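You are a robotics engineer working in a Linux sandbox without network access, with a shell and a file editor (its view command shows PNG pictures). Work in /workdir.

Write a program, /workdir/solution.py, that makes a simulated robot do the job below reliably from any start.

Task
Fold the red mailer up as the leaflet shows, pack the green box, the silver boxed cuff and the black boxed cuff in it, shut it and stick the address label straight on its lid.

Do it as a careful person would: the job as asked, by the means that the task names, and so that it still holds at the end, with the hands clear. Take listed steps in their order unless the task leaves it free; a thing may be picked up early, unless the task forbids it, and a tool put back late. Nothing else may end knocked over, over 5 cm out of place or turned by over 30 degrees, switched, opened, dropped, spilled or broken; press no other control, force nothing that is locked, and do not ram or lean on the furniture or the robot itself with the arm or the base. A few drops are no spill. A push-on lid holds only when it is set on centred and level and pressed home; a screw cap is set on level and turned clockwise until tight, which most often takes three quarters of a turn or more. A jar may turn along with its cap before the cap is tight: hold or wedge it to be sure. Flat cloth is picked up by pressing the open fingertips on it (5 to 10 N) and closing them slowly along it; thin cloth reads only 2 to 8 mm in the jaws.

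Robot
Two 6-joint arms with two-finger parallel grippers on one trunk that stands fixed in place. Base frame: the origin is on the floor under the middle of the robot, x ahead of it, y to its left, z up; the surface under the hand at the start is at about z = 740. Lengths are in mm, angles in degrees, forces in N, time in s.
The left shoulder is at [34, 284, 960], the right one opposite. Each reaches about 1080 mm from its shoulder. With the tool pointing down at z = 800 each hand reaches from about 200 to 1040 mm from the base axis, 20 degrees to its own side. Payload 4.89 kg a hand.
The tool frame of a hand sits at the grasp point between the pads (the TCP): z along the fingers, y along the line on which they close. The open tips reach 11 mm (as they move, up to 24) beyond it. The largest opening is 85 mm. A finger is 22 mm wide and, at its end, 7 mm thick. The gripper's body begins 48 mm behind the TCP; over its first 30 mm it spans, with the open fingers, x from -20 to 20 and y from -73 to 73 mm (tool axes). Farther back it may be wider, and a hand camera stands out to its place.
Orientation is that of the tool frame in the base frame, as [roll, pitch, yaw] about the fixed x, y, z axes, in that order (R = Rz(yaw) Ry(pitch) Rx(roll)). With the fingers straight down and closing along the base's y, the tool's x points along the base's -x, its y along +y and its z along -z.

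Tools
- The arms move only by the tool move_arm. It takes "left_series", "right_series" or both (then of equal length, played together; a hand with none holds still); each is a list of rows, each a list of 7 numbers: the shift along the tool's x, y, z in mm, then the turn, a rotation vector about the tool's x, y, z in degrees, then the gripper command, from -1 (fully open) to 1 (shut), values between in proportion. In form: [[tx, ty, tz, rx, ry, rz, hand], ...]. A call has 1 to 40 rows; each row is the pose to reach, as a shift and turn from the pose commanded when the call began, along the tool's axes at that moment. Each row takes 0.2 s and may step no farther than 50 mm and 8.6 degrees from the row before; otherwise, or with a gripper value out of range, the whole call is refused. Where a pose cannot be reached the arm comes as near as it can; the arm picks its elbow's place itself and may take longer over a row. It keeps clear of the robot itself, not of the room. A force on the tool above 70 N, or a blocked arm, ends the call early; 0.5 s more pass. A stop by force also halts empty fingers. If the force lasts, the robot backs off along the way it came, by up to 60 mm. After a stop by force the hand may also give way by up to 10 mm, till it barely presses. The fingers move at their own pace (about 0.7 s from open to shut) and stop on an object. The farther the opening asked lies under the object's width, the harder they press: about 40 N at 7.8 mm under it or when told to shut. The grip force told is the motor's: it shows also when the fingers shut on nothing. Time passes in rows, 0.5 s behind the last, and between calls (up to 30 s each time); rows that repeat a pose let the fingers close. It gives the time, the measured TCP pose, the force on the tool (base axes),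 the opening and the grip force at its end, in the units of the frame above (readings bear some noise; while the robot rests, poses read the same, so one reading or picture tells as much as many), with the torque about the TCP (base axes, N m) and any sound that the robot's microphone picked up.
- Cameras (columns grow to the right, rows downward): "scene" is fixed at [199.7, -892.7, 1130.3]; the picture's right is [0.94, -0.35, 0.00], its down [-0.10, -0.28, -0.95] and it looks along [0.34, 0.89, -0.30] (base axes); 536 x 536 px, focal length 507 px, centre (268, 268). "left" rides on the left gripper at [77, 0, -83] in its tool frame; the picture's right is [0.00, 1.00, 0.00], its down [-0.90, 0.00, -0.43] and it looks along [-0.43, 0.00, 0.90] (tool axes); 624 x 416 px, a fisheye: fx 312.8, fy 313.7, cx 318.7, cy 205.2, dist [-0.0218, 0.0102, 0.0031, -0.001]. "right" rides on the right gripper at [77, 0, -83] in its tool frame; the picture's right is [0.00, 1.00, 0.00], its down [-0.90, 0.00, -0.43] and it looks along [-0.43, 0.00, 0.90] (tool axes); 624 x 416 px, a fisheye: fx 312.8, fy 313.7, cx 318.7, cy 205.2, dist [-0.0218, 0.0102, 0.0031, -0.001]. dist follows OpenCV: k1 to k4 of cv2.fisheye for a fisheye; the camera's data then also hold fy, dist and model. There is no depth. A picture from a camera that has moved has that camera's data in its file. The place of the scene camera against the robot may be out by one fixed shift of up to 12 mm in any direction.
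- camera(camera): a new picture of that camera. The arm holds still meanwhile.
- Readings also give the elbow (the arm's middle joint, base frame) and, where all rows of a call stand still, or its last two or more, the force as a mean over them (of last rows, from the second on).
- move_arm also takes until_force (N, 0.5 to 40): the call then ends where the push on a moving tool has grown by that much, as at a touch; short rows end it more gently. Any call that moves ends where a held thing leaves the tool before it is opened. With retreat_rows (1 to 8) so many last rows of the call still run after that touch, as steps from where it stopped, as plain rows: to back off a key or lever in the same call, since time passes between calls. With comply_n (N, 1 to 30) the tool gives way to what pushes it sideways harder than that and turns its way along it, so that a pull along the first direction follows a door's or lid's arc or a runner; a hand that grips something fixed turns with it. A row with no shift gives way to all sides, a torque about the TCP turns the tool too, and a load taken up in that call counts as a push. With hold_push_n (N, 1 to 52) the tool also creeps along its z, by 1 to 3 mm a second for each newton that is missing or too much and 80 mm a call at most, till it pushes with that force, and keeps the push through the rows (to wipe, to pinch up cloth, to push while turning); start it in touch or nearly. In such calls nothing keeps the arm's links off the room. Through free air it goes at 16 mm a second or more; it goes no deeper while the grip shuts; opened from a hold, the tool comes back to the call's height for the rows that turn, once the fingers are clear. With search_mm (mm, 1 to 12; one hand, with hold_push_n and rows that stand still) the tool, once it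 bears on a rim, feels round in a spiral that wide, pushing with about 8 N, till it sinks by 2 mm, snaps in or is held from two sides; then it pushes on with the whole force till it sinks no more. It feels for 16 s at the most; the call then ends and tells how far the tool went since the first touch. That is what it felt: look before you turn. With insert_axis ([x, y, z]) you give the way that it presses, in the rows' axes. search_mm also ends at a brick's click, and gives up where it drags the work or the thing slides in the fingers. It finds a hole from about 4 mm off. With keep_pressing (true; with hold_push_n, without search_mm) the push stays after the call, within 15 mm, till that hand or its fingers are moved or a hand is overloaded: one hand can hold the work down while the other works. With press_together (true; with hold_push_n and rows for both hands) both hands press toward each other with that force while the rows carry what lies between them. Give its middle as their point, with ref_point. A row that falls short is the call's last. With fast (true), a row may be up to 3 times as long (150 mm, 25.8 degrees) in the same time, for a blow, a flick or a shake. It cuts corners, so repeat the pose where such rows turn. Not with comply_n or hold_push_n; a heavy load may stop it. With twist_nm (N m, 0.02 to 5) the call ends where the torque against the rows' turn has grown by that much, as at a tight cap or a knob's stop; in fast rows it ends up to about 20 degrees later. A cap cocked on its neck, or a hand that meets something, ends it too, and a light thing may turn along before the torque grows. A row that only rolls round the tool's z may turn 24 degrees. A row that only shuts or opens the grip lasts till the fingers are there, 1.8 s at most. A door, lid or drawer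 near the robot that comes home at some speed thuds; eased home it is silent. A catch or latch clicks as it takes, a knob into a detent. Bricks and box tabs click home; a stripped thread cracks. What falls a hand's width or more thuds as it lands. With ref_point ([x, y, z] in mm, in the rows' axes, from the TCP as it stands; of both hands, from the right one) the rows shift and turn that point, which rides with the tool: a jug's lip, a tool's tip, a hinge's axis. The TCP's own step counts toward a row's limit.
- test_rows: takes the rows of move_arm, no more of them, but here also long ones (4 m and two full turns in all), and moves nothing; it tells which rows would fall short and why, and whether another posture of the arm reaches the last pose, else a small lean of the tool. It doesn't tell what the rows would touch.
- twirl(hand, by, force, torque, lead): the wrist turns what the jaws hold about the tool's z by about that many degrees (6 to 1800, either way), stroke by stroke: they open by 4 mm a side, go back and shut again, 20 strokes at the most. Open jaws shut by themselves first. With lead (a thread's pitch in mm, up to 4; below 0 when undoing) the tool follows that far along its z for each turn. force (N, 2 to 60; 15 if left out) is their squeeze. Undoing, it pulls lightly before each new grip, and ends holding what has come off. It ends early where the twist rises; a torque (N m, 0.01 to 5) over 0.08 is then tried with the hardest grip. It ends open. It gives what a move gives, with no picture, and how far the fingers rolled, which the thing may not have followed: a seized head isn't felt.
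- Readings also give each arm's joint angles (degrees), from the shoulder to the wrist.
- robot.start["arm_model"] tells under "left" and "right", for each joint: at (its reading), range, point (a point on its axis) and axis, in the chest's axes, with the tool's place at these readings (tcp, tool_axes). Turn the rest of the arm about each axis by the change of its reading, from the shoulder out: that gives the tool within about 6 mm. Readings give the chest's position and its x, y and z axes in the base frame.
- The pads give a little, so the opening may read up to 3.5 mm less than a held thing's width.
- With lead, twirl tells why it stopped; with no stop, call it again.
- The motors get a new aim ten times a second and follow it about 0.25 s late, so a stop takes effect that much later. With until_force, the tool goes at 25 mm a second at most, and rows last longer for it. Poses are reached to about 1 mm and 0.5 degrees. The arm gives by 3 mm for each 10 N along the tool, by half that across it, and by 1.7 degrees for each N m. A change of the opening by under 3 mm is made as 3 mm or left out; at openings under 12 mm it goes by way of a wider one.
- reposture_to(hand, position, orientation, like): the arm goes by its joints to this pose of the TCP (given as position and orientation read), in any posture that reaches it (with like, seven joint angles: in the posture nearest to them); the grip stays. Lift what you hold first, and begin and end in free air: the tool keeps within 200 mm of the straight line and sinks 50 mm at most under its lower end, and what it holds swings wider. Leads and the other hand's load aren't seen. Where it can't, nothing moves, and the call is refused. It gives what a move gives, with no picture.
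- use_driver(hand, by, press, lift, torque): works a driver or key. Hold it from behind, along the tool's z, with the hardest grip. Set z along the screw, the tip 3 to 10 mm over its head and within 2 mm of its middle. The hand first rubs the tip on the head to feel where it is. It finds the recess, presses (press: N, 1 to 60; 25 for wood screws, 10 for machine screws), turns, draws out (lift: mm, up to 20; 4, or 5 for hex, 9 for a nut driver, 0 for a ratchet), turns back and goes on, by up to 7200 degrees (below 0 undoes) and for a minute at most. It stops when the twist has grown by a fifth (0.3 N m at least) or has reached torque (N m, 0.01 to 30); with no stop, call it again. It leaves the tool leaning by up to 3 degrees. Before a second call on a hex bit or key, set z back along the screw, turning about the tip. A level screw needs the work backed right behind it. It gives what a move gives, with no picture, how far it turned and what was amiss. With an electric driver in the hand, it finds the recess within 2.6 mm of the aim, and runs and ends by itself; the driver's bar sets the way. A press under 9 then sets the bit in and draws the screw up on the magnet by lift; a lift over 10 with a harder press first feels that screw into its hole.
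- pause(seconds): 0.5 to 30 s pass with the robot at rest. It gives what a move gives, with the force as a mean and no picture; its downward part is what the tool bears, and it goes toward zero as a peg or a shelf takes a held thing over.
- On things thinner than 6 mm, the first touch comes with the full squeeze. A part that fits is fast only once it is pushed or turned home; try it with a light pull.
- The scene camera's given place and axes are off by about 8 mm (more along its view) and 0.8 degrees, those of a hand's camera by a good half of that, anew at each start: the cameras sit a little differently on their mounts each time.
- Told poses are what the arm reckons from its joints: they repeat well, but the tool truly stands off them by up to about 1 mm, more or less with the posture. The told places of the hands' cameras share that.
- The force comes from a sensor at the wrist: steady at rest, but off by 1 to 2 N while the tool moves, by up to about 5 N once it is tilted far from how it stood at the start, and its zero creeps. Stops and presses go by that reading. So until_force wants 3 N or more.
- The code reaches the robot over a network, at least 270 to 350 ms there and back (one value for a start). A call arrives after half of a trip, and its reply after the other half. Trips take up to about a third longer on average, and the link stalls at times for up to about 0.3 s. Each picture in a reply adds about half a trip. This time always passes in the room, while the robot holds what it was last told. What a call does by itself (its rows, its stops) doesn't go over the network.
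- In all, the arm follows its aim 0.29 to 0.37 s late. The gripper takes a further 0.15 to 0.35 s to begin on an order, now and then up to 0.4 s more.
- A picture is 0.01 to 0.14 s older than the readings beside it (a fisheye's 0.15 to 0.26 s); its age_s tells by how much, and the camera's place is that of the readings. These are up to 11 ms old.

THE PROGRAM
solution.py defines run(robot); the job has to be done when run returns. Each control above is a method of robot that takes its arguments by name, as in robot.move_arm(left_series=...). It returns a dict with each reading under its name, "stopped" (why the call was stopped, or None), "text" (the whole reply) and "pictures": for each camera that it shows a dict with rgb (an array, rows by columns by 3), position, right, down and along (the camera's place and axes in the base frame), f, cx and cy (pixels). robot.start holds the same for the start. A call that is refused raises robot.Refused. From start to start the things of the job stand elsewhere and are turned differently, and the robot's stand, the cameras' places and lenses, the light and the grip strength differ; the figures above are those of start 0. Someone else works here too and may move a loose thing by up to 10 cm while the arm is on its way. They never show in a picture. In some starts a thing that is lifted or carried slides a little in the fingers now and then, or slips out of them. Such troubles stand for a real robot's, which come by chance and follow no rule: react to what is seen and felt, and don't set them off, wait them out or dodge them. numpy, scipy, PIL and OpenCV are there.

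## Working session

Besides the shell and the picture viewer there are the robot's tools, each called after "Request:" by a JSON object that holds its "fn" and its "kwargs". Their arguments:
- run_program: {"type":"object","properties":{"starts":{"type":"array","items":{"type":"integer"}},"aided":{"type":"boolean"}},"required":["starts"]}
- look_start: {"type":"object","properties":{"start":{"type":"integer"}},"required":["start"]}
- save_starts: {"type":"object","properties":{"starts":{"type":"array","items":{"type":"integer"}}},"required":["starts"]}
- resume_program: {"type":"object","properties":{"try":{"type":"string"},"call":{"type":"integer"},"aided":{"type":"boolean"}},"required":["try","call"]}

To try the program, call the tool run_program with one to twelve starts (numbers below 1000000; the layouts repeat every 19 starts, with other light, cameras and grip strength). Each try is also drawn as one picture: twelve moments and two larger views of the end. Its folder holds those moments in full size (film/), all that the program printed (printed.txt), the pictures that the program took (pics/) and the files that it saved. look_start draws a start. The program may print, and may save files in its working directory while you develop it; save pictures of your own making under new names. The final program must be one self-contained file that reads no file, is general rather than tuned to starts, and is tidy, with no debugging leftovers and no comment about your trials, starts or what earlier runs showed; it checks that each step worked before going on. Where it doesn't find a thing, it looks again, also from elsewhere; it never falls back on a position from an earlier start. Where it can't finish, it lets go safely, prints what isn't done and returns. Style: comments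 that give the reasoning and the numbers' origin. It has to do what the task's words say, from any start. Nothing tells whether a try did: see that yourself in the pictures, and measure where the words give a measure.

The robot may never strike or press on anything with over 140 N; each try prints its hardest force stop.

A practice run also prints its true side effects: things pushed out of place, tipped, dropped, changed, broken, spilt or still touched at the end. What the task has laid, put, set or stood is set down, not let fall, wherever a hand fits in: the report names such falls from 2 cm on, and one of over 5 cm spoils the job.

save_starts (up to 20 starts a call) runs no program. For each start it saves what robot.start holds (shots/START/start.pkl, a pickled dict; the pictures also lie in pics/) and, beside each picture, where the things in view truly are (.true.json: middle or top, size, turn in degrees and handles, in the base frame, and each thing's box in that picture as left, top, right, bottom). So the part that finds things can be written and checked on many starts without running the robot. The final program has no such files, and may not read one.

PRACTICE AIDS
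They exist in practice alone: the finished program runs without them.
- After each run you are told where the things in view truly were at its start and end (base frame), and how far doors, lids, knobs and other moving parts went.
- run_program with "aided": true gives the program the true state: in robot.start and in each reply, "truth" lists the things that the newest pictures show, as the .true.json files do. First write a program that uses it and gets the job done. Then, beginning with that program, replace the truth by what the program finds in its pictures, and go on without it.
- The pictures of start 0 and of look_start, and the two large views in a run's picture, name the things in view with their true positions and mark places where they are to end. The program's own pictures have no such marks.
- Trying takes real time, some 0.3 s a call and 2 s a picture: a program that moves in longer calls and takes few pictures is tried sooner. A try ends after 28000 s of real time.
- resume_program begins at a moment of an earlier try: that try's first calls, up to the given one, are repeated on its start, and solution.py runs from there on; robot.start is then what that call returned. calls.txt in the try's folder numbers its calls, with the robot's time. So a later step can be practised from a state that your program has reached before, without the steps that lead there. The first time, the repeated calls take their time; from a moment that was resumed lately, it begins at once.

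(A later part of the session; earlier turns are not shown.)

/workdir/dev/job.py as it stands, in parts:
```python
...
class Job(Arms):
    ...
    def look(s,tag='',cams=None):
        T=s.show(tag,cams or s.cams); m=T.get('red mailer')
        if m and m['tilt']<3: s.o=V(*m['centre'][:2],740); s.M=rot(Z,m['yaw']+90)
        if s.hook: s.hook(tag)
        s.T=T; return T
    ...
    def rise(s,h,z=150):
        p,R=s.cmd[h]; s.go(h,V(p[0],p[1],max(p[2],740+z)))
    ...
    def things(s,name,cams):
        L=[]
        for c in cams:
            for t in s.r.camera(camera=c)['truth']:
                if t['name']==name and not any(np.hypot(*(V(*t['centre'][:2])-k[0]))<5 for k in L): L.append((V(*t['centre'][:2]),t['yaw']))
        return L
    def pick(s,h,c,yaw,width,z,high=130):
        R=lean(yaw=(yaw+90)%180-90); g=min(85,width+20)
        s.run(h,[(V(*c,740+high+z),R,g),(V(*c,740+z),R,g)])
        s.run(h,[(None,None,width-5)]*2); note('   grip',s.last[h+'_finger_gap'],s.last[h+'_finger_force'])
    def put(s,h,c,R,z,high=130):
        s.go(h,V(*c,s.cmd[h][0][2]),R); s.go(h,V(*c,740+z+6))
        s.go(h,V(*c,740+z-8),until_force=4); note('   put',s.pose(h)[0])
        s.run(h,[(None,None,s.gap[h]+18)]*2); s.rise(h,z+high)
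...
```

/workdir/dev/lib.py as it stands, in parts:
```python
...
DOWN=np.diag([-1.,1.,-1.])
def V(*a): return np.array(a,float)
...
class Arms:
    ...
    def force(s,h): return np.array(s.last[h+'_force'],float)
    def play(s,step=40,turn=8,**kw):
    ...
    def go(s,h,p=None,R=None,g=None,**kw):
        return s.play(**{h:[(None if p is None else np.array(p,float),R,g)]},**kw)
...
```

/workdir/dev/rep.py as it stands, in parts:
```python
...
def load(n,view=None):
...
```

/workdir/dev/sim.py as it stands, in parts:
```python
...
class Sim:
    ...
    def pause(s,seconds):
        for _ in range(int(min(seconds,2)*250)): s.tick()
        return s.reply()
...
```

```bash
cd /workdir; cat dev/cam.py dev/tile.py dev/rep.py; sed -n 1,200p dev/sim.py | head -150; ls runs/044_start0 runs/044_start0/pics | head -60
```

```text
import numpy as np, cv2, json
def load(f):
    c=json.load(open(f[:-4]+'.json')); c={k:(np.array(v,float) if isinstance(v,list) else v) for k,v in c.items()}
    c['rgb']=cv2.imread(f)[:,:,::-1].copy(); return c
def project(c,P):
    d=np.asarray(P,float)-c['position']; x=d@c['right']; y=d@c['down']; z=d@c['along']
    if c.get('model')=='fisheye':
        r=np.hypot(x,y)+1e-9; t=np.arctan2(r,z); k=c['dist']; t2=t*t
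        td=t*(1+t2*(k[0]+t2*(k[1]+t2*(k[2]+t2*k[3]))))
        return np.stack([c['cx']+c['f']*td*x/r,c['cy']+c['fy']*td*y/r],-1)
    return np.stack([c['cx']+c['f']*x/z,c['cy']+c['f']*y/z],-1)
def ray(c,uv):
    uv=np.asarray(uv,float); x=(uv[...,0]-c['cx'])/c['f']; y=(uv[...,1]-c['cy'])/c.get('fy',c['f'])
    if c.get('model')=='fisheye':
        td=np.hypot(x,y)+1e-9; t=td.copy(); k=c['dist']
        for _ in range(8):
            t2=t*t; t=td/(1+t2*(k[0]+t2*(k[1]+t2*(k[2]+t2*k[3]))))
        x,y,z=x/td*np.sin(t),y/td*np.sin(t),np.cos(t)
    else: z=np.ones_like(x)
    return x[...,None]*c['right']+y[...,None]*c['down']+z[...,None]*c['along']
def onz(c,uv,z):
    d=ray(c,uv); return c['position']+d*((z-c['position'][2])/d[...,2])[...,None]
def rectify(c,o,ex,ey,xr,yr,res):
    xs=np.arange(xr[0],xr[1],res); ys=np.arange(yr[0],yr[1],res)
    P=np.array(o,float)+xs[None,:,None]*np.array(ex,float)+ys[:,None,None]*np.array(ey,float)
    uv=project(c,P).astype(np.float32)
    return cv2.remap(c['rgb'],uv[...,0],uv[...,1],cv2.INTER_CUBIC)
import sys,cv2,numpy as np
# usage: tile.py out ncols scale files...
out,nc,sc=sys.argv[1],int(sys.argv[2]),float(sys.argv[3])
ims=[]
for f in sys.argv[4:]:
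    im=cv2.imread(f); im=cv2.resize(im,None,fx=sc,fy=sc,interpolation=cv2.INTER_CUBIC if sc>1 else cv2.INTER_AREA)
    cv2.putText(im,f.split('/')[-1],(4,14),0,0.45,(0,255,255),1); ims.append(im)
H=max(i.shape[0] for i in ims); W=max(i.shape[1] for i in ims)
nr=(len(ims)+nc-1)//nc; T=np.zeros((nr*H,nc*W,3),np.uint8)
for k,im in enumerate(ims): T[k//nc*H:k//nc*H+im.shape[0],k%nc*W:k%nc*W+im.shape[1]]=im
cv2.imwrite(out,T)
import sys,time,traceback,atexit; sys.path.insert(0,'/workdir/dev')
exec(open('/workdir/dev/lib.py').read()+open('/workdir/dev/job.py').read())
from sim import Sim
def setup(view=None,layout=0,imp=2,pre={},**kw):
    S=Sim(layout,**{'things':False,'kk':1.8,**kw}); S.m.opt.impratio=imp; S.preset(**pre); J=Job(S); J.look()
    def hook(t):
        if view is not None: S.snap(t,**view)
        c=[c for c in S.contacts() if not c[0].endswith('/floor') or 'pad' not in c[0]]
        if c: print('      ',c)
        if S.notes: top(S,4)
    J.hook=hook
    if view is not None: atexit.register(lambda:(S.film and S.sheet(),top(S)))
    return S,J

def top(S,n=6):
    print('   notes',sorted(S.notes.items(),key=lambda k:-k[1])[:n]); S.notes={}
def save(S,J,n):
    pickle.dump((S,{k:v for k,v in J.__dict__.items() if k not in('hook','r')}),open(f'/workdir/tmp/{n}.pkl','wb'))
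def load(n,view=None):
    S,D=pickle.load(open(f'/workdir/tmp/{n}.pkl','rb')); S.film=[]; S.notes={}; J=Job(S); J.__dict__.update(D)
    def hook(t):
        if view is not None: S.snap(t,**view)
        c=[c for c in S.contacts() if not c[0].endswith('/floor') or 'pad' not in c[0]]
        if c: print('      ',c[:4])
        if S.notes: top(S,4)
    J.hook=hook
    if view is not None: atexit.register(lambda:(S.film and S.sheet(),top(S)))
    return S,J
"""Rough local replica: blank, table, floating grippers. Design aid only."""
import numpy as np, mujoco, cv2, pickle, json, glob, copy
from scipy.spatial.transform import Rotation as Rot
from kin import Kin
def tipz(gap): return 11-44+np.sqrt(57.5**2-(37-(85.4-gap)/2)**2)
def f(a): return ' '.join(f'{v/1000:.5f}' for v in np.ravel(a))
def quat(R): return Rot.from_matrix(R).as_quat()[[3,0,1,2]]
def panels():
    P={'floor':(None,(0,0),None,0,[(-66.5,-113),(66.5,-113),(66.5,113),(-66.5,113)])}
    rect=lambda a,b,c,d:[(a,c),(b,c),(b,d),(a,d)]
    P['front wall']=('floor',(-66.5,0),(0,1,0),220,rect(-145.5,-66.5,-110,110))
    P['back wall']=('floor',(66.5,0),(0,-1,0),220,rect(66.5,145.5,-110,110))
    P['lid']=('back wall',(145.5,0),(0,-1,0),204,rect(145.5,275,-102,102))
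    P['tuck flap']=('lid',(275,0),(0,-1,0),190,[(275,-95),(325,-95),(341,-88),(347,-73),(347,73),(341,88),(325,95),(275,95)])
    for n,s in (('left',1),('right',-1)):
        ax=(s,0,0)
        for w,e in (('front',-1),('back',1)):
            P[f'{n} {w} ear']=(w+' wall',(e*106,s*110),ax,73,[(e*(66.5+a),s*(110+b)) for a,b in ((4,0),(77,0),(77,35),(62,60),(4,60))])
        P[n+' lid wing']=('lid',(210,s*102),ax,120,[(a,s*b) for a,b in ((150,102),(270,102),(246,168),(207,168),(175,150),(157,125))])
        P[n+' outer wall']=('floor',(0,s*113),ax,133,rect(-66.5,66.5,s*113,s*192))
        P[n+' wall top']=(n+' outer wall',(0,s*192),ax,126,rect(-63,63,s*192,s*199))
        P[n+' inner wall']=(n+' wall top',(0,s*199),ax,122,[(-61,s*199),(61,s*199),(58.5,s*276.3),(-58.5,s*276.3)])
    return P
class Refused(Exception): pass
class Sim:
    Refused=Refused
    def __init__(s,layout=0,mu_card=.4,mu_table=.4,mu_pad=.8,frac=.6,kk=1.,things=True,edge=None):
        st=pickle.load(open(f'/workdir/shots/{layout}/start.pkl','rb')); s.st=st; s.frac=frac
        T={}
        for fn in glob.glob(f'/workdir/shots/{layout}/pics/*.true.json'):
            for t in json.load(open(fn))['things']: T[t['name']+(str(t['centre'][:2]) if 'cuff' in t['name'] else '')]=t
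        P=s.P=panels(); m=T['red mailer']; asset=''
        def body(n):
            nonlocal asset
            par,o,ax,L,poly=P[n]; v=[(x-o[0],y-o[1],z) for x,y in poly for z in (-1.5,1.5)]
            asset+=f'<mesh name="{n}" vertex="{f(v)}"/>'
            if par: x=f'<body name="{n}" pos="{f((o[0]-P[par][1][0],o[1]-P[par][1][1],0))}"><joint name="{n}" axis="{ax[0]} {ax[1]} 0" stiffness="{kk*.0032*57.3*L/220}" frictionloss="{kk*.0032*8.4*L/220}" solreffriction=".002 1" solimpfriction=".9999 .9999 .001" damping="{.004*L/220}" armature="2e-5" range="-120 178"/>'
            else: x=f'<body name="{n}" pos="{f((*m["centre"][:2],741.5))}" euler="0 0 {m["yaw"]+90}"><freejoint/>'
            x+=f'<geom name="{n}" type="mesh" mesh="{n}" density="220" friction="{mu_card}" rgba=".85 .2 .17 1"/>'
            return x+''.join(body(k) for k in P if P[k][0]==n)+'</body>'
        W=body('floor'); edge=edge or m['centre'][0]-175
        W+=f'<geom name="table" type="box" pos="{f((edge+400,-200,720))}" size=".4 .8 .02" friction="{mu_table}" priority="1" rgba=".75 .62 .42 1"/>'
        W+='<geom name="trunk" group="1" type="box" pos=".06 0 .767" size=".11 .55 .03" contype="0" conaffinity="0" rgba=".3 .3 .3 1"/>'
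        s.things=[]
        for i,(k,t) in enumerate(T.items()):
            if things and t['name'] in ('boxed cuff','green box','label feeder'):
                s.things.append((t['name'],f't{i}',t['size']))
                W+=f'<body name="t{i}" pos="{f((*t["centre"][:2],740+t["size"][2]/2))}" euler="0 0 {t["yaw"]}"><freejoint/><geom name="{t["name"]}{i}" type="box" size="{f(np.array(t["size"])/2)}" density="400" friction=".4" rgba=".3 .6 .4 1"/></body>'
        eq=act=''
        for h in ('left','right'):
            G=lambda n,c,z,t='box':f'<geom name="{h} {n}" type="{t}" pos="{f(c)}" size="{f(z)}" mass=".02" contype="2" conaffinity="1" friction="{mu_pad if "pad" in n else .5}" priority="2" rgba="{".3 .3 .34" if h=="left" else ".25 .3 .5"} 1"/>'
            W+=f'<body name="{h}" gravcomp="1"><freejoint name="{h}"/><inertial pos="0 0 0" mass="2" diaginertia=".02 .02 .02"/><geom size=".0001" pos=".15 .15 -.25" contype="0" conaffinity="0"/><geom size=".0001" pos="-.15 -.15 .05" contype="0" conaffinity="0"/>'
            W+=G('palm',(0,0,-87),(30,37,17))+G('palm2',(0,0,-60),(12,20,12))+G('body',(0,0,-150),(37.5,52),'cylinder')+G('camera',(82,0,-93),(18,20,15))+G('bracket',(50,0,-112),(30,15,5))+G('plug',(-41,0,-97),(12,18,18))
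            for i in (1,-1):
                W+=G(f'knuckle{i}',(0,0,0),(19.5,5,29))+G(f'link{i}',(0,0,0),(14,6,24))+G(f'driver{i}',(0,0,0),(14,6,18))
                W+=f'<body gravcomp="1"><joint name="{h}y{i}" type="slide" axis="0 {i} 0" damping="150" armature="1" range="0 .0428" solreflimit=".003 1"/><joint name="{h}z{i}" type="slide" axis="0 0 1" stiffness="40000" damping="100" armature=".3"/>'
                W+=G(f'pad{i}',(0,i*3.5,-18.75),(11,3.5,18.75))+G(f'back{i}',(0,i*9,-28),(10,3,21))+G(f'follower{i}',(0,i*16,-51),(13.5,15,9))+'</body>'
            W+='</body>'
            eq+=f'<joint joint1="{h}y1" joint2="{h}y-1" solref=".003 1"/>'
            for k in range(6): W+=f'<body name="{h}c{k}" mocap="true"><geom name="{h} arm{k}" type="capsule" size=".04 .1" contype="0" conaffinity="0" rgba=".7 .8 .9 1"/></body>'
        s.m=mujoco.MjModel.from_xml_string(f'<mujoco><option timestep=".001" integrator="implicitfast" cone="elliptic" impratio="10"><flag midphase="disable" multiccd="enable"/></option><default><geom solref=".004 1" solimp=".95 .99 .001"/></default><asset>{asset}</asset><worldbody>{W}</worldbody><equality>{eq}</equality></mujoco>')
        s.d=mujoco.MjData(s.m); s.H={}; s.kin={}
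        s.hinges=[n for n in P if n!='floor']; s.qa=np.array([s.m.joint(n).qposadr[0] for n in s.hinges])
        for h in ('left','right'):
            p=np.array(st[h+'_position']); R=Rot.from_euler('xyz',st[h+'_orientation'],degrees=True).as_matrix(); s.kin[h]=Kin(st,h)
            s.H[h]=dict(p=p,R=R,ap=p.copy(),aR=R.copy(),g=85.,ag=85.,F=np.zeros(3),T=np.zeros(3),q=s.kin[h].at.copy(),gf=0.,keep=None)
            s.d.joint(h).qpos=np.r_[p/1000,quat(R)]
            for i in (1,-1): s.d.joint(f'{h}y{i}').qpos=.0425; s.d.joint(f'{h}z{i}').qpos=.011
        s.latched=set(); s.heard=''; s.hi=np.zeros(len(s.qa)); s.back=np.zeros(len(s.qa)); s.notes={}; s.film=[]; s.view=None; s.tick(); s.start=s.reply(); s.start['truth']=s.truth()
    def __getstate__(s): return s.__dict__
    def tick(s):
        m,d=s.m,s.d
        for h,H in s.H.items():
            if H['keep'] is not None:
                ax,N=H['keep']; H['p']=H['p']+ax*np.clip(N+H['F']@ax,-8,8)*2*.004
            H['ap']=H['ap']+(H['p']-H['ap'])*.04; rv=Rot.from_matrix(H['aR'].T@H['R']).as_rotvec()
            if rv@rv>1e-12: H['aR']=H['aR']@Rot.from_rotvec(rv*.04).as_matrix()
            H['ag']+=np.clip(H['g']-H['ag'],-.5,.5)
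            j=d.joint(h); p=j.qpos[:3]*1000; R=np.zeros(9); mujoco.mju_quat2Mat(R,j.qpos[3:]); R=R.reshape(3,3)
            Fs=R@(np.array([6.,6.,3.3])*(R.T@(H['ap']-p))); E=H['aR']@R.T; Ts=34*.5*np.array([E[2,1]-E[1,2],E[0,2]-E[2,0],E[1,0]-E[0,1]])
            dv=m.jnt_dofadr[j.id]; m.dof_damping[dv:dv+3]=180; m.dof_damping[dv+3:dv+6]=1.5
            d.xfrc_applied[m.body(h).id]=np.r_[Fs,Ts]; H['now']=(p.copy(),R)
            H['F']=.8*H['F']+.2*(180*j.qvel[:3]-Fs); H['T']=-Ts
            gap=H['gap']=max(0.,(d.joint(h+'y1').qpos[0]+d.joint(h+'y-1').qpos[0])*1000); tz=tipz(min(gap,86))
            H['gf']=np.clip((gap-H['ag']+(8 if H['ag']<.1 else 0))*(5+10*(abs(gap-H['ag'])<1.3 or gap<H['ag'])),-40,40)
            for i in (1,-1):
                d.qfrc_applied[m.joint(f'{h}y{i}').dofadr[0]]=-H['gf']; m.qpos_spring[m.joint(f'{h}z{i}').qposadr[0]]=tz/1000
                if abs(gap-H.get('lg',-9))>.3:
                    a=np.array([gap/2+7.5,tz-51]); b=np.array([gap/2+25,tz-57]); c=np.array([63-(85-gap)*.15,-93+(85-gap)*.22])
                    for n,u,v in (('knuckle',np.array([13.,-84]),a),('link',c,b),('driver',np.array([30.6,-90]),c)):
                        g=m.geom(f'{h} {n}{i}'); mid=(u+v)/2; an=np.arctan2(-(v-u)[0]*i,(v-u)[1])
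                        g.pos=np.array([0,mid[0]*i,mid[1]])/1000; g.quat=[np.cos(an/2),np.sin(an/2),0,0]; m.geom_sameframe[g.id]=0
            if abs(gap-H.get('lg',-9))>.3: H['lg']=gap
        q=np.degrees(d.qpos[s.qa]); up=q>s.hi; s.hi=np.maximum(s.hi,q); r0=s.frac*np.maximum(0,s.hi-26.5)
        s.back=np.where(up,0,np.maximum(s.back,s.frac*(r0-q-26.5))); s.back=np.minimum(s.back,np.maximum(0,s.frac*(s.hi-q)+(s.hi<27)*99))
        m.qpos_spring[s.qa]=np.radians(r0-s.back)
        for n in ('left','right'):
            k=[s.hinges.index(f'{n} {w}') for w in ('outer wall','wall top','inner wall')]
            if n not in s.latched and q[k[1]]>78 and abs(q[k].sum()-270)<5 and q[k[0]]>85:
                s.latched.add(n); s.heard='heard: click, click'
                for i in k: m.jnt_stiffness[m.joint(s.hinges[i]).id]=8; m.dof_damping[m.joint(s.hinges[i]).dofadr[0]]=.03
            if n in s.latched: m.qpos_spring[s.qa[k]]=np.pi/2
        mujoco.mj_step(m,d,4)
    def ang(s,n): return float(np.degrees(s.d.joint(n).qpos[0]))
    def preset(s,at=None,**kw):
        if at: s.d.qpos[:7]=[at[0]/1000,at[1]/1000,.7415,1,0,0,0]
        for n,a in kw.items():
            k=[h for h in s.hinges if ''.join(w[0] for w in h.split())==n][0]
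            s.d.joint(k).qpos=np.radians(a); i=s.hinges.index(k); s.hi[i]=max(0,a/s.frac+12.5)*(a>0); s.back[i]=max(0,-a-8)
        for _ in range(50): s.tick()
    def note(s,k,v=1.): s.notes[k]=max(s.notes.get(k,0),round(float(v),1))
    def row_end(s):
        m,d=s.m,s.d; caps={}
        for h,H in s.H.items():
            H['q'],e=s.kin[h].ik(*H['now'],H['q'])
            if e>1: s.note(h+' unreachable',e)
            if min(abs(H['q'][4]),180-abs(H['q'][4]))<18: s.note(h+' singular')
            for k,(a,b,r) in enumerate(s.kin[h].capsules(H['q'])):
                g=m.geom(f'{h} arm{k}'); L=np.linalg.norm(b-a); g.size[:2]=r/1000,L/2000; m.geom_rbound[g.id]=(r+L/2)/1000
                i=m.body(f'{h}c{k}').mocapid[0]; d.mocap_pos[i]=(a+b)/2000; qq=np.zeros(4); mujoco.mju_quatZ2Vec(qq,(b-a)/L); d.mocap_quat[i]=qq
        if not hasattr(s,'pairs'):
            N=[m.geom(i).name for i in range(m.ngeom)]; s.N=N; side=lambda n:n.split()[0] if (n and n.split()[0] in s.H and n not in s.P) else None
            s.pairs=np.array([(i,j) for i,a in enumerate(N) for j,b in enumerate(N) if (side(a)=='left' and side(b)=='right') or (side(a) and b and not side(b) and ('arm' in a and not(b=='trunk' and a[-1] in '0') or b=='trunk' and 'arm' not in a))])
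        near=np.linalg.norm(d.geom_xpos[s.pairs[:,0]]-d.geom_xpos[s.pairs[:,1]],axis=1)<m.geom_rbound[s.pairs].sum(1)+.012
        for i,j in s.pairs[near]:
            ds=mujoco.mj_geomDistance(m,d,i,j,.012,None)*1000
            if ds<10 and ds!=0: s.note(f'near {s.N[i]}/{s.N[j]}',10-ds)
        o=np.zeros(6)
        for h,H in s.H.items():
            for sg in (1,-1):
                tot=0
                for i,c in enumerate(d.contact):
                    for g,k in ((c.geom1,-1),(c.geom2,1)):
                        if s.N[g] in (f'{h} pad{sg}',f'{h} back{sg}'):
                            mujoco.mj_contactForce(m,d,i,o); tot+=-sg*k*(o[:3]@c.frame.reshape(3,3))@H['now'][1][:,1]
                if tot>1.2 and H['gap']>5: s.note(f'fold {h}{sg}',tot)
        for c,fo in s.contacts():
            if fo>.3 and any(k in c for k in ('knuckle','link','driver','palm','body','camera','plug','bracket','follower','cuff','green','feeder')): s.note('touch '+c,fo)
    def contacts(s):
        C={}; o=np.zeros(6)
        for i,c in enumerate(s.d.contact):
            a,b=s.m.geom(c.geom1).name,s.m.geom(c.geom2).name
            if 'table' in (a,b) and not any(k in a+b for k in ('pad','back1','back-1','follower','link','camera')): continue
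            mujoco.mj_contactForce(s.m,s.d,i,o); C[a+'/'+b]=C.get(a+'/'+b,0)+o[0]
        return [(k,round(float(v),1)) for k,v in C.items() if v>.05]
    def reply(s,stopped=None):
        heard,s.heard=s.heard,''
        r=dict(stopped=stopped,text=heard,time_s=s.d.time,pictures={})
        for k in ('arm_model','chest axes','chest position'): r[k]=s.st[k]
runs/044_start0:
calls.txt
film
film.png
log.txt
pics
printed.txt
solution.py

runs/044_start0/pics:
316_right.json
316_right.png
320_right.json
320_right.png
323_right.json
323_right.png
326_right.json
326_right.png
329_right.json
329_right.png
332_right.json
332_right.png
334_scene.json
334_scene.png
335_left.json
335_left.png
336_right.json
336_right.png
343_scene.json
343_scene.png
344_left.json
344_left.png
345_right.json
345_right.png
356_scene.json
356_scene.png
357_left.json
357_left.png
358_right.json
358_right.png
361_scene.json
361_scene.png
362_left.json
362_left.png
363_right.json
363_right.png
365_scene.json
365_scene.png
366_left.json
366_left.png
367_right.json
367_right.png
369_scene.json
369_scene.png
370_left.json
370_left.png
371_right.json
371_right.png
373_scene.json
373_scene.png
```

View /workdir/runs/044_start0/film.png

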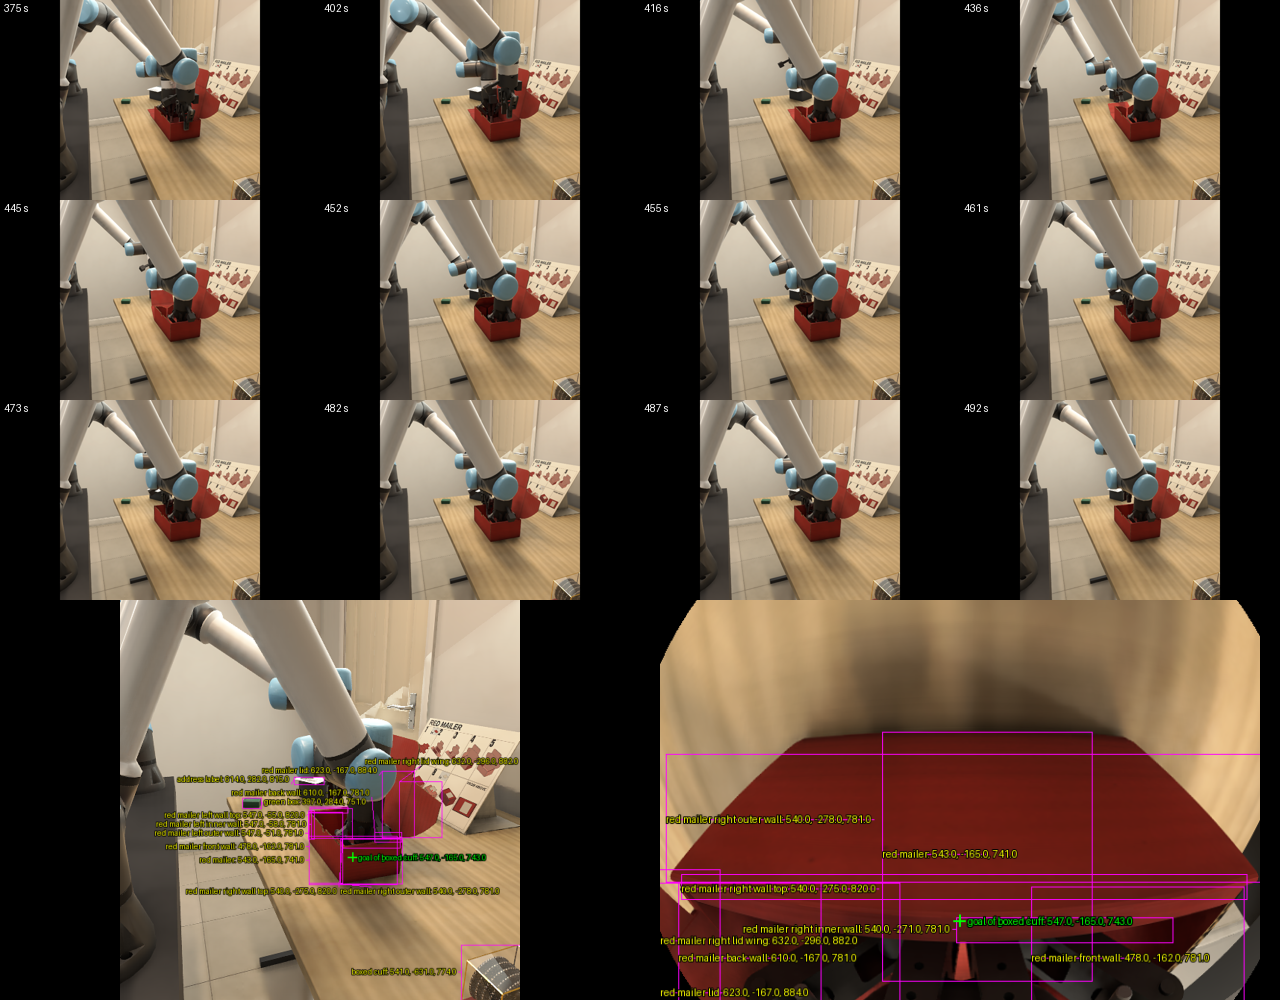

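```bash
cd /workdir; ls runs; for r in runs/040_start0 runs/040_start9; do echo $r; grep -v "^  " $r/log.txt | cut -c1-170; done; cat > tmp/e.py <<'E'
def weigh(J,h):
    J.last=J.r.pause(seconds=.6); return J.force(h)[2]
def run(robot,J=None):
    J=Job(robot); J.cams=('scene','left'); J.look('Start')
    J.rise('right',170); J.rise('left',170)
    J.play(left=[(V(380,260,960),DOWN,85)],right=[(V(520,-480,960),DOWN,85)])
    (c,yaw),=J.things('green box',('left',))
    w=weigh(J,'left'); J.pick('left',c,yaw,40,16); J.rise('left',150); print('green',weigh(J,'left')-w)
    J.put('left',(J.o+J.M@V(12,0,0))[:2],J.M@DOWN,19); J.look('Green')
    J.go('left',V(420,150,980))
    for y,p in ((54,V(690,-630)),(-54,V(540,-630))):
        J.go('right',V(*p,960),DOWN,85)
        c,yaw=min(J.things('boxed cuff',('right',)),key=lambda k:np.linalg.norm(k[0]-p))
        w=weigh(J,'right'); J.pick('right',c,yaw,58,58); J.rise('right',170); print('cuff',weigh(J,'right')-w)
        J.go('right',J.o+J.M@V(5,-230,170))
        J.put('right',(J.o+J.M@V(11,y,0))[:2],J.M@DOWN,61,110); J.look('Cuff',('right',))
        J.go('right',J.o+J.M@V(-10,-230,171))
    J.go('right',J.o+J.M@V(-10,-50,300)); T=J.look('Packed',('scene','left','right'))
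E
cat dev/lib.py dev/job.py tmp/e.py > solution.py
```

```text
002_start0
003_start0
004_start0
005_start0
006_start0
007_start0
008_start0
009_start0
010_start0
011_start0
012_start0
013_start0
014_start0
015_start0
016_start0
017_start0
018_start0
019_start0
020_start0
021_start0
022_start0
023_start0
024_start0
025_start0
026_start0
027_start0
028_start0
029_start0
030_start1
030_start10
030_start15
030_start20
030_start4
030_start5
031_start0
031_start2
031_start6
031_start8
032_start0
033_start8
034_start8
035_start0
036_start0
037_start0
038_start0
038_start9
039_start0
040_start0
040_start9
041_start0
042_start0
043_start0
044_start0
runs/040_start0
start 0.0 | ([531.0, -30.0, 741.0], -89.0, 0)  | F [0. 0. 0.] [0. 0. 0.]
rubbed 59.9 | ([531.0, -30.0, 742.0], -88.0, 0) rlw=42 | F [-4.5  3.  19.3] [-1.6 -7.9  4.9]
163 83.7 | ([532.0, -31.0, 741.0], -89.0, 0) bw=157 fw=1 l=-54 rbe=-62 rlw=-14 | F [-4.4  1.3 28.1] [ 7.2 -3.2 29.5]
Over 88.1 | ([532.0, -31.0, 741.0], -89.0, 0) bw=162 fw=1 l=-60 rbe=-79 rlw=-14 | F [-3.8  1.2 29.2] [ 3.3 -2.6 33.3]
along 64.78291335649931
free 94.6 | ([533.0, -30.0, 742.0], -89.0, 0) bw=93 lbe=-42 l=-32 rbe=-42 tf=-1 | F [ 0.  -0.6  0.3] [ 1.1 -2.7 13.4]
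Back wall 102.3 | ([540.0, -165.0, 741.0], -91.0, 0) l=-27 rbe=-42 rlw=-1 tf=-1 | F [-0.4 -0.3 -0.1] [1.6 1.3 2.8]
Rocked 116.2 | ([550.0, -170.0, 747.0], -89.0, 1) bw=70 fw=1 lbe=-38 l=-36 rbe=-34 rfe=1 rlw=-1 tf=-1 | F [-0.5 -0.6  0.6] [ 0.6 -0.3  0.9]
Rests 122.2 | ([549.0, -170.0, 744.0], -89.0, 1) bw=75 fw=1 l=-35 rbe=-33 rlw=-1 tf=-1 | F [ 0.5 -0.5  0.1] [ 0.9 -0.7  0.1]
Held 129.7 | ([550.0, -170.0, 741.0], -89.0, 0) bw=83 fw=1 lbe=-38 l=-33 rbe=-33 rfe=1 rlw=-1 | F [ 0.4 -0.1  0.3] [-6.1 -1.8 34.9]
160 134.3 | ([550.0, -170.0, 741.0], -89.0, 0) bw=83 fw=1 lbe=-38 l=-33 rbe=-33 rfe=1 | F [-0.5  0.3  0.4] [-6.2 -2.  35.3]
Over 138.3 | ([550.0, -170.0, 741.0], -89.0, 0) bw=83 fw=1 lbe=-38 l=-33 rbe=-33 rfe=1 | F [-8.7  6.8 33.1] [-4.4 -1.9 33.4]
Front wall 143.2 | ([550.0, -170.0, 741.0], -89.0, 0) bw=83 fw=1 lbe=-38 l=-33 rbe=-33 rfe=1 rlw=-1 | F [0.  0.3 0.3] [-5.7 -1.5 34.7]
runs/040_start9
start 0.0 | ([384.0, -27.0, 741.0], -95.0, 0)  | F [0. 0. 0.] [0. 0. 0.]
rubbed 55.1 | ([384.0, -26.0, 742.0], -95.0, 0) rlw=45 | F [-2.6  6.2 18.7] [-1.1 -7.8  6. ]
163 78.2 | ([385.0, -27.0, 741.0], -95.0, 0) bw=154 fw=1 l=-49 rbe=-52 rlw=-13 | F [-5.   2.3 28.5] [ 2.6 -3.8 22.2]
Over 82.5 | ([385.0, -27.0, 741.0], -95.0, 0) bw=162 fw=1 l=-59 rbe=-79 rlw=-12 | F [-6.3  2.9 29.8] [ 5.3 -1.8 25.2]
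along 55.48291335649924
free 88.9 | ([388.0, -26.0, 742.0], -96.0, 0) bw=93 lbe=-42 l=-32 rbe=-42 rlw=-2 | F [ 0.4 -0.9 -0.9] [-1.6 -2.1 11.3]
Back wall 96.2 | ([472.0, -167.0, 743.0], -90.0, 1) bw=74 l=-24 rbe=-22 rlw=4 | F [-0.1  0.1 -0.9] [-1.1 -0.8 -1.1]
Rocked 108.8 | ([473.0, -167.0, 754.0], -90.0, 5) bw=69 fw=1 l=-28 rbe=-21 rfe=1 rlw=4 | F [-1.3 -0.4  1.9] [-1.  -0.4 -0.8]
Rests 114.5 | ([482.0, -168.0, 754.0], -90.0, 5) bw=69 fw=1 l=-28 rbe=-21 rfe=1 rlw=4 | F [-1.9  0.5  1.1] [-0.5 -0.4 -0.6]
Held 121.5 | ([484.0, -168.0, 741.0], -91.0, 0) bw=82 lbe=-33 l=-28 rbe=-25 rfe=1 rlw=4 | F [-2.  -0.2  1.2] [-7.7 -1.9 35.5]
160 126.0 | ([484.0, -168.0, 741.0], -91.0, 0) bw=82 lbe=-33 l=-28 rbe=-25 rfe=1 | F [-1.  -0.3  2.5] [-8.  -2.3 35.8]
Over 129.8 | ([484.0, -168.0, 741.0], -91.0, 0) bw=82 lbe=-33 l=-28 rbe=-25 rfe=1 | F [-8.9  2.8 34. ] [-6.4 -2.2 34.3]
Front wall 134.6 | ([484.0, -168.0, 741.0], -91.0, 0) bw=82 lbe=-33 l=-28 rbe=-25 rfe=1 rlw=4 | F [-2.  -0.1  1. ] [-7.4 -2.  35.6]
```

Request:
{"fn": "resume_program", "kwargs": {"try": "044_start0", "call": 374, "aided": true}}

```text
start 0: the program crashed; ended at 532 s after 23 calls; force stops 0; side effects: po silver is still touched; picture: runs/045_start0/film.png
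truly, at the start (base frame, mm): red mailer middle [531.0, -30.0, 741.0], turned -89.0 degrees; green box middle [397.0, 284.0, 751.0], turned -23.0 degrees; red mailer inside top [535.0, -30.0, 743.0], turned -89.0 degrees; boxed cuff middle [547.0, -377.0, 774.0], turned 65.0 degrees; boxed cuff middle [730.0, -280.0, 774.0], turned -57.0 degrees; address label middle [614.0, 282.0, 815.0], turned -61.0 degrees; red mailer right inner wall middle [537.0, -268.0, 741.0], turned to 0.0 degrees (shut 90.0, open 0.0); label feeder middle [643.0, 298.0, 777.0], turned -61.0 degrees; red mailer right wall top middle [536.0, -226.0, 741.0], turned to 0.0 degrees (shut 90.0, open 0.0); red mailer left back ear middle [632.0, 113.0, 741.0], turned to 0.0 degrees (shut 90.0, open 0.0); red mailer right outer wall middle [535.0, -183.0, 741.0], turned to -0.0 degrees (shut 90.0, open 0.0); red mailer left lid wing middle [738.0, 107.0, 741.0], turned to 0.0 degrees (shut 90.0, open 0.0); red mailer left wall top middle [526.0, 166.0, 741.0], turned to 0.0 degrees (shut 90.0, open 0.0); red mailer left inner wall middle [525.0, 208.0, 741.0], turned to 0.0 degrees (shut 90.0, open 0.0); red mailer right front ear middle [430.0, -173.0, 741.0], turned to -0.0 degrees (shut 90.0, open 0.0); red mailer left outer wall middle [527.0, 123.0, 741.0], turned to -0.0 degrees (shut 90.0, open 0.0)
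truly, at the end (base frame, mm): red mailer middle [543.0, -165.0, 741.0], turned -92.0 degrees; green box middle [554.0, -165.0, 754.0], turned -2.0 degrees; red mailer inside top [547.0, -165.0, 743.0], turned -92.0 degrees; boxed cuff middle [690.0, -626.0, 774.0], turned 0.0 degrees; boxed cuff middle [541.0, -631.0, 774.0], turned 0.0 degrees; address label middle [614.0, 282.0, 815.0], turned -61.0 degrees; red mailer left wall top middle [547.0, -55.0, 820.0], turned to 93.1 degrees (shut 90.0, open 0.0); red mailer left lid wing middle [628.0, -36.0, 884.0], turned to 0.0 degrees (shut 90.0, open 0.0); red mailer left front ear middle [511.0, -53.0, 779.0], turned to 89.6 degrees (shut 90.0, open 0.0); red mailer left outer wall middle [547.0, -51.0, 781.0], turned to 89.7 degrees (shut 90.0, open 0.0); red mailer left inner wall middle [547.0, -58.0, 781.0], turned to 86.3 degrees (shut 90.0, open 0.0); label feeder middle [643.0, 298.0, 777.0], turned -61.0 degrees; red mailer right lid wing middle [632.0, -296.0, 882.0], turned to -27.7 degrees (shut 90.0, open 0.0); red mailer front wall middle [477.0, -162.0, 781.0], turned to 90.7 degrees (shut 90.0, open 0.0); red mailer right outer wall middle [539.0, -278.0, 781.0], turned to 89.7 degrees (shut 90.0, open 0.0); red mailer tuck flap middle [643.0, -168.0, 983.0], turned to -0.7 degrees (shut 90.0, open 0.0)
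truly, parts that move: red mailer right inner wall turns from 90 (shut) to 0 (open) degrees: 0 at the start, 0 to 110.4 on the way, 85.6 at the end; red mailer right wall top turns from 90 (shut) to 0 (open) degrees: 0 at the start, 0 to 98.1 on the way, 93.9 at the end; red mailer left back ear turns from 90 (shut) to 0 (open) degrees: 0 at the start, 0 to 91.4 on the way, 89.7 at the end; red mailer right outer wall turns from 90 (shut) to 0 (open) degrees: -0 at the start, -0 to 90.1 on the way, 89.7 at the end; red mailer left lid wing turns from 90 (shut) to 0 (open) degrees: 0 at the start, 0 to 0 on the way, 0 at the end; red mailer left wall top turns from 90 (shut) to 0 (open) degrees: 0 at the start, 0 to 98.8 on the way, 93.1 at the end; red mailer left inner wall turns from 90 (shut) to 0 (open) degrees: 0 at the start, 0 to 110 on the way, 86.3 at the end; red mailer right front ear turns from 90 (shut) to 0 (open) degrees: -0 at the start, -0 to 89.6 on the way, 89.6 at the end
Start 491.3 | ([543.0, -165.0, 741.0], -92.0, 0) bw=89 fw=91 lbe=90 lfe=90 liw=86 low=90 lwt=93 l=-10 riw=86 rlw=-28 row=90 rwt=94 | F [ 0.  -0.2  0.5] [-4.4 -1.7 30.8]
green -0.19999999999999998
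Green 519.9 | ([543.0, -165.0, 741.0], -92.0, 0) bw=89 fw=91 liw=86 lwt=93 l=-10 rbe=90 riw=86 rlw=-28 rwt=94 tf=-1 | F [ 0.1 -0.9  0.3] [ 0.3 -0.2  0.4]
Traceback (most recent call last):
  File "solution.py", line 246, in run
    w=weigh(J,'right'); J.pick('right',c,yaw,58,58); J.rise('right',170); print('cuff',weigh(J,'right')-w)
                        ~~~~~~^^^^^^^^^^^^^^^^^^^^^
  File "solution.py", line 223, in pick
    s.run(h,[(V(*c,740+high+z),R,g),(V(*c,740+z),R,g)])
    ~~~~~^^^^^^^^^^^^^^^^^^^^^^^^^^^^^^^^^^^^^^^^^^^^^^
  File "solution.py", line 94, in run
    def run(s,h,ws,**kw): return s.play(**{h:ws},**kw)
                                 ~~~~~~^^^^^^^^^^^^^^^
  File "solution.py", line 55, in play
    if 'as much as was asked' not in s.last['stopped']: raise RuntimeError(s.last['stopped'])
                                                        ^^^^^^^^^^^^^^^^^^^^^^^^^^^^^^^^^^^^^
RuntimeError: stopped in row 5 (right hand): the held thing left the tool; the commanded pose is now the measured one
```

```bash
cd /workdir; tail -8 runs/045_start0/log.txt; tail -4 runs/045_start0/calls.txt | cut -c1-600; ls runs/045_start0/pics; python3 - <<'E'
import json,glob
for f in glob.glob('/workdir/shots/0/pics/*.true.json'):
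    for t in json.load(open(f))['things']:
        if 'mailer' not in t['name']: print(f[-20:],t)
E
```

```text
  t=516.6 left n=1 err=[ 0.6  0.2 14.4] F=[-0.2 -0.7  1.2] gap=39.2/17 {'until_force': 4} stopped in row 1 (left hand): the force on the tool changed by as much as was asked; the commanded pose now lies on the row's line, as far along as the tool got 
   put [ 555.6 -165.2  765.4]
  t=518.1 left n=2 err=[0. 0. 0.] F=[-0.5 -0.2  0.4] gap=53.7/0   
  t=519.9 left n=4 err=[ 0.1 -0.2  0.1] F=[ 0.1 -0.9  0.3] gap=53.7/0   
Green 519.9 | ([543.0, -165.0, 741.0], -92.0, 0) bw=89 fw=91 liw=86 lwt=93 l=-10 rbe=90 riw=86 rlw=-28 rwt=94 tf=-1 | F [ 0.1 -0.9  0.3] [ 0.3 -0.2  0.4]
  t=523.8 left n=9 err=[-0.8 -0.2  0.3] F=[-0.8 -0.3  0. ] gap=53.7/0   
  t=525.9 right n=6 err=[-0.4 -0.3  0.3] F=[ 0.5  0.2 -0.1] gap=84.7/0   
  t=531.8 right n=5 err=[-0.1 -0.1  2.2] F=[-0.6  0.3  3.1] gap=78.1/2  stopped in row 5 (right hand): the held thing left the tool; the commanded pose is now the measured one 
394 525.9 s move_arm
395 526.2 s camera
396 527.9 s pause
397 531.8 s move_arm
423_right.json
423_right.png
424_scene.json
424_scene.png
425_left.json
425_left.png
429_left.json
429_left.png
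441_scene.json
441_scene.png
442_left.json
442_left.png
445_right.json
445_right.png
/000_scene.true.json {'name': 'green box', 'centre': [397.0, 284.0, 751.0], 'size': [55.0, 40.0, 22.0], 'yaw': -23.0, 'tilt': 0, 'foot_top_z': [740.0, 762.0], 'box': [164, 265, 189, 279]}
/000_scene.true.json {'name': 'boxed cuff', 'centre': [547.0, -377.0, 774.0], 'size': [84.0, 58.0, 68.0], 'yaw': 65.0, 'tilt': 0, 'foot_top_z': [740.0, 807.0], 'box': [351, 348, 404, 425]}
/000_scene.true.json {'name': 'boxed cuff', 'centre': [730.0, -280.0, 774.0], 'size': [84.0, 58.0, 68.0], 'yaw': -57.0, 'tilt': 0, 'foot_top_z': [740.0, 807.0], 'box': [407, 307, 473, 368]}
/000_scene.true.json {'name': 'address label', 'centre': [614.0, 282.0, 815.0], 'size': [100.0, 100.0, 0.0], 'yaw': -61.0, 'tilt': 0, 'foot_top_z': [814.0, 816.0], 'box': [233, 232, 288, 247]}
/000_scene.true.json {'name': 'label feeder', 'centre': [643.0, 298.0, 777.0], 'size': [120.0, 118.0, 75.0], 'yaw': -61.0, 'tilt': 0, 'foot_top_z': [740.0, 815.0], 'box': [239, 230, 300, 273]}
/000_right.true.json {'name': 'green box', 'centre': [397.0, 284.0, 751.0], 'size': [55.0, 40.0, 22.0], 'yaw': -23.0, 'tilt': 0, 'foot_top_z': [740.0, 762.0], 'box': [631, 72, 665, 126]}
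/000_right.true.json {'name': 'boxed cuff', 'centre': [547.0, -377.0, 774.0], 'size': [84.0, 58.0, 68.0], 'yaw': 65.0, 'tilt': 0, 'foot_top_z': [740.0, 807.0], 'box': [193, 133, 291, 229]}
/000_right.true.json {'name': 'boxed cuff', 'centre': [730.0, -280.0, 774.0], 'size': [84.0, 58.0, 68.0], 'yaw': -57.0, 'tilt': 0, 'foot_top_z': [740.0, 807.0], 'box': [290, 263, 371, 344]}
/000_right.true.json {'name': 'address label', 'centre': [614.0, 282.0, 815.0], 'size': [100.0, 100.0, 0.0], 'yaw': -61.0, 'tilt': 0, 'foot_top_z': [814.0, 816.0], 'box': [627, 195, 663, 266]}
/000_right.true.json {'name': 'label feeder', 'centre': [643.0, 298.0, 777.0], 'size': [120.0, 118.0, 75.0], 'yaw': -61.0, 'tilt': 0, 'foot_top_z': [740.0, 815.0], 'box': [597, 192, 663, 288]}
s/000_left.true.json {'name': 'green box', 'centre': [397.0, 284.0, 751.0], 'size': [55.0, 40.0, 22.0], 'yaw': -23.0, 'tilt': 0, 'foot_top_z': [740.0, 762.0], 'box': [384, -112, 464, -45]}
s/000_left.true.json {'name': 'boxed cuff', 'centre': [547.0, -377.0, 774.0], 'size': [84.0, 58.0, 68.0], 'yaw': 65.0, 'tilt': 0, 'foot_top_z': [740.0, 807.0], 'box': [-29, 62, 17, 135]}
s/000_left.true.json {'name': 'boxed cuff', 'centre': [730.0, -280.0, 774.0], 'size': [84.0, 58.0, 68.0], 'yaw': -57.0, 'tilt': 0, 'foot_top_z': [740.0, 807.0], 'box': [4, 169, 65, 247]}
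s/000_left.true.json {'name': 'address label', 'centre': [614.0, 282.0, 815.0], 'size': [100.0, 100.0, 0.0], 'yaw': -61.0, 'tilt': 0, 'foot_top_z': [814.0, 816.0], 'box': [364, 27, 501, 181]}
s/000_left.true.json {'name': 'label feeder', 'centre': [643.0, 298.0, 777.0], 'size': [120.0, 118.0, 75.0], 'yaw': -61.0, 'tilt': 0, 'foot_top_z': [740.0, 815.0], 'box': [361, 55, 513, 215]}
```

View /workdir/runs/045_start0/film.png

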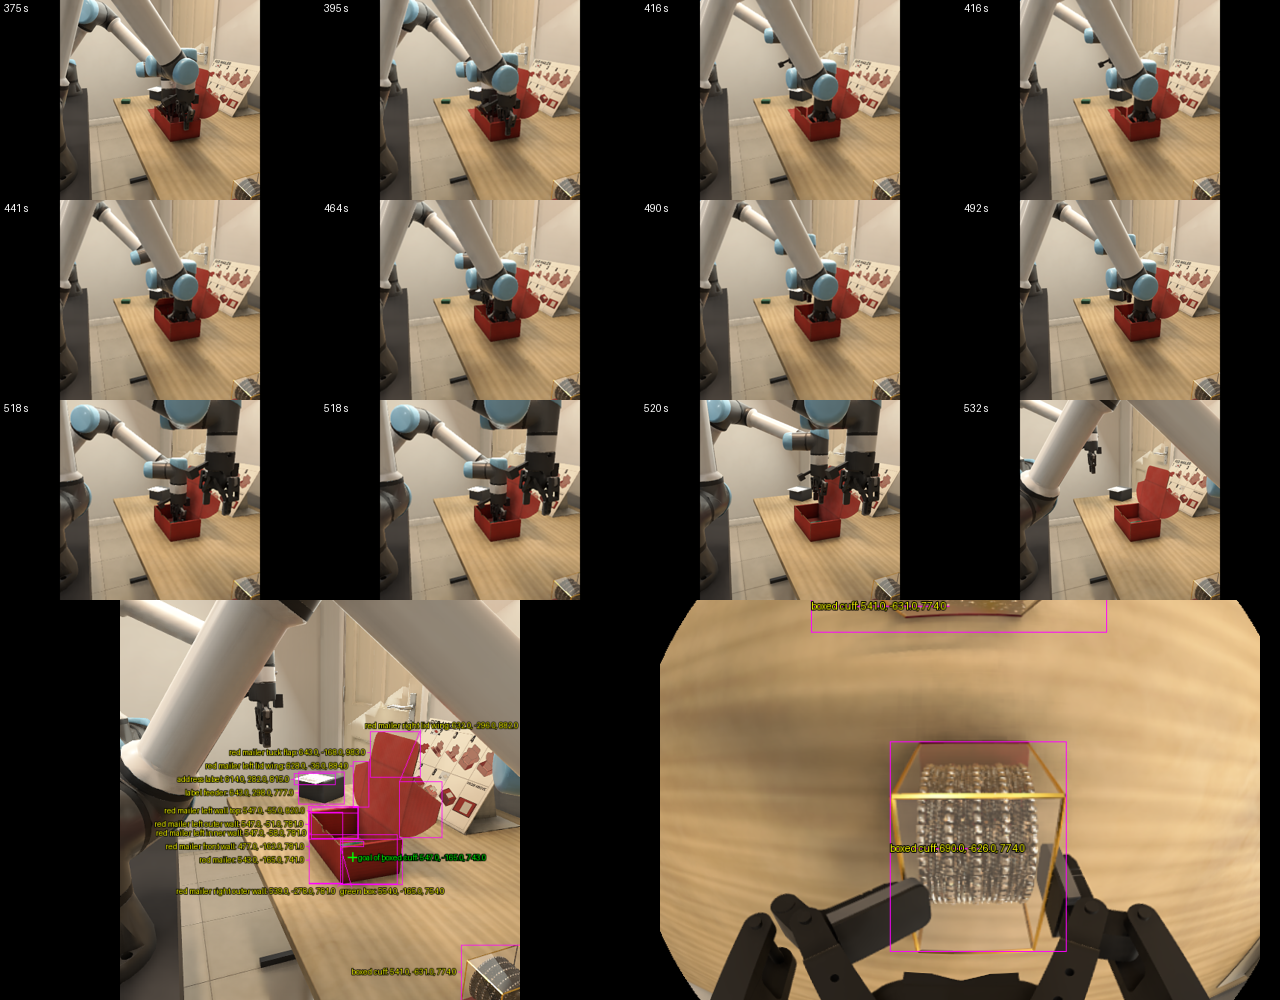

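```bash
cd /workdir; ls runs/045_start0/film; python3 dev/tile.py tmp/a.png 2 1 runs/045_start0/pics/445_right.png runs/045_start0/pics/423_right.png runs/045_start0/pics/442_left.png runs/045_start0/pics/441_scene.png; cat runs/045_start0/pics/445_right.json; head -20 runs/045_start0/log.txt | cut -c1-150
```

```text
00_375s.png
01_395s.png
02_416s.png
03_416s.png
04_441s.png
05_464s.png
06_490s.png
07_492s.png
08_518s.png
09_518s.png
10_520s.png
11_532s.png
{"position": [611.8, -630.2, 1042.7], "right": [0.0012, 1.0, 0.0005], "down": [0.9015, -0.0013, 0.4327], "along": [0.4327, -0.0001, -0.9015], "f": 312.8, "cx": 318.7, "cy": 205.2, "fy": 313.7, "dist": [-0.0218, 0.0102, 0.0031, -0.001], "model": "fisheye", "age_s": 0.22}Start 491.3 | ([543.0, -165.0, 741.0], -92.0, 0) bw=89 fw=91 lbe=90 lfe=90 liw=86 low=90 lwt=93 l=-10 riw=86 rlw=-28 row=90 rwt=94 | F [ 0.  -0.2  0.5
  t=494.2 right n=4 err=[-1.1 -2.2 -2. ] F=[0.5 0.3 0.4] gap=0.0/32   
   resync [-1.1 -2.2 -2. ]
  t=495.6 left n=2 err=[ 0.3 -0.2 -0.6] F=[-0.4 -1.   0. ] gap=40.5/0   
  t=499.0 left n=12 err=[ 0.6  0.7 -1.7] F=[-0.5 -0.7  0.1] gap=85.1/0   
  t=499.0 right n=12 err=[-0.6  0.3 -0.5] F=[0.3 0.7 0.3] gap=84.7/0   
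  t=504.1 left n=7 err=[1.3 1.1 3.1] F=[-2.7  0.4 16.6] gap=57.6/7   
  t=506.9 left n=2 err=[1.5 0.2 6.6] F=[-5.4 -0.5 27.2] gap=39.6/17   
   grip 39.6 17.0
  t=508.7 left n=4 err=[ 0.8  0.6 -1.2] F=[-1.2 -0.4 -0.2] gap=39.2/16   
  t=513.5 left n=12 err=[-0.1 -0.2 -0.8] F=[-0.6 -0.4  0.1] gap=39.2/17   
  t=515.2 left n=4 err=[0.6 0.2 0.4] F=[-1.   0.2  2.7] gap=39.2/17   
  t=516.6 left n=1 err=[ 0.6  0.2 14.4] F=[-0.2 -0.7  1.2] gap=39.2/17 {'until_force': 4} stopped in row 1 (left hand): the force on the tool changed 
   put [ 555.6 -165.2  765.4]
  t=518.1 left n=2 err=[0. 0. 0.] F=[-0.5 -0.2  0.4] gap=53.7/0   
  t=519.9 left n=4 err=[ 0.1 -0.2  0.1] F=[ 0.1 -0.9  0.3] gap=53.7/0   
Green 519.9 | ([543.0, -165.0, 741.0], -92.0, 0) bw=89 fw=91 liw=86 lwt=93 l=-10 rbe=90 riw=86 rlw=-28 rwt=94 tf=-1 | F [ 0.1 -0.9  0.3] [ 0.3 -0.2  0
  t=523.8 left n=9 err=[-0.8 -0.2  0.3] F=[-0.8 -0.3  0. ] gap=53.7/0   
  t=525.9 right n=6 err=[-0.4 -0.3  0.3] F=[ 0.5  0.2 -0.1] gap=84.7/0   
  t=531.8 right n=5 err=[-0.1 -0.1  2.2] F=[-0.6  0.3  3.1] gap=78.1/2  stopped in row 5 (right hand): the held thing left the tool; the commanded pos
```

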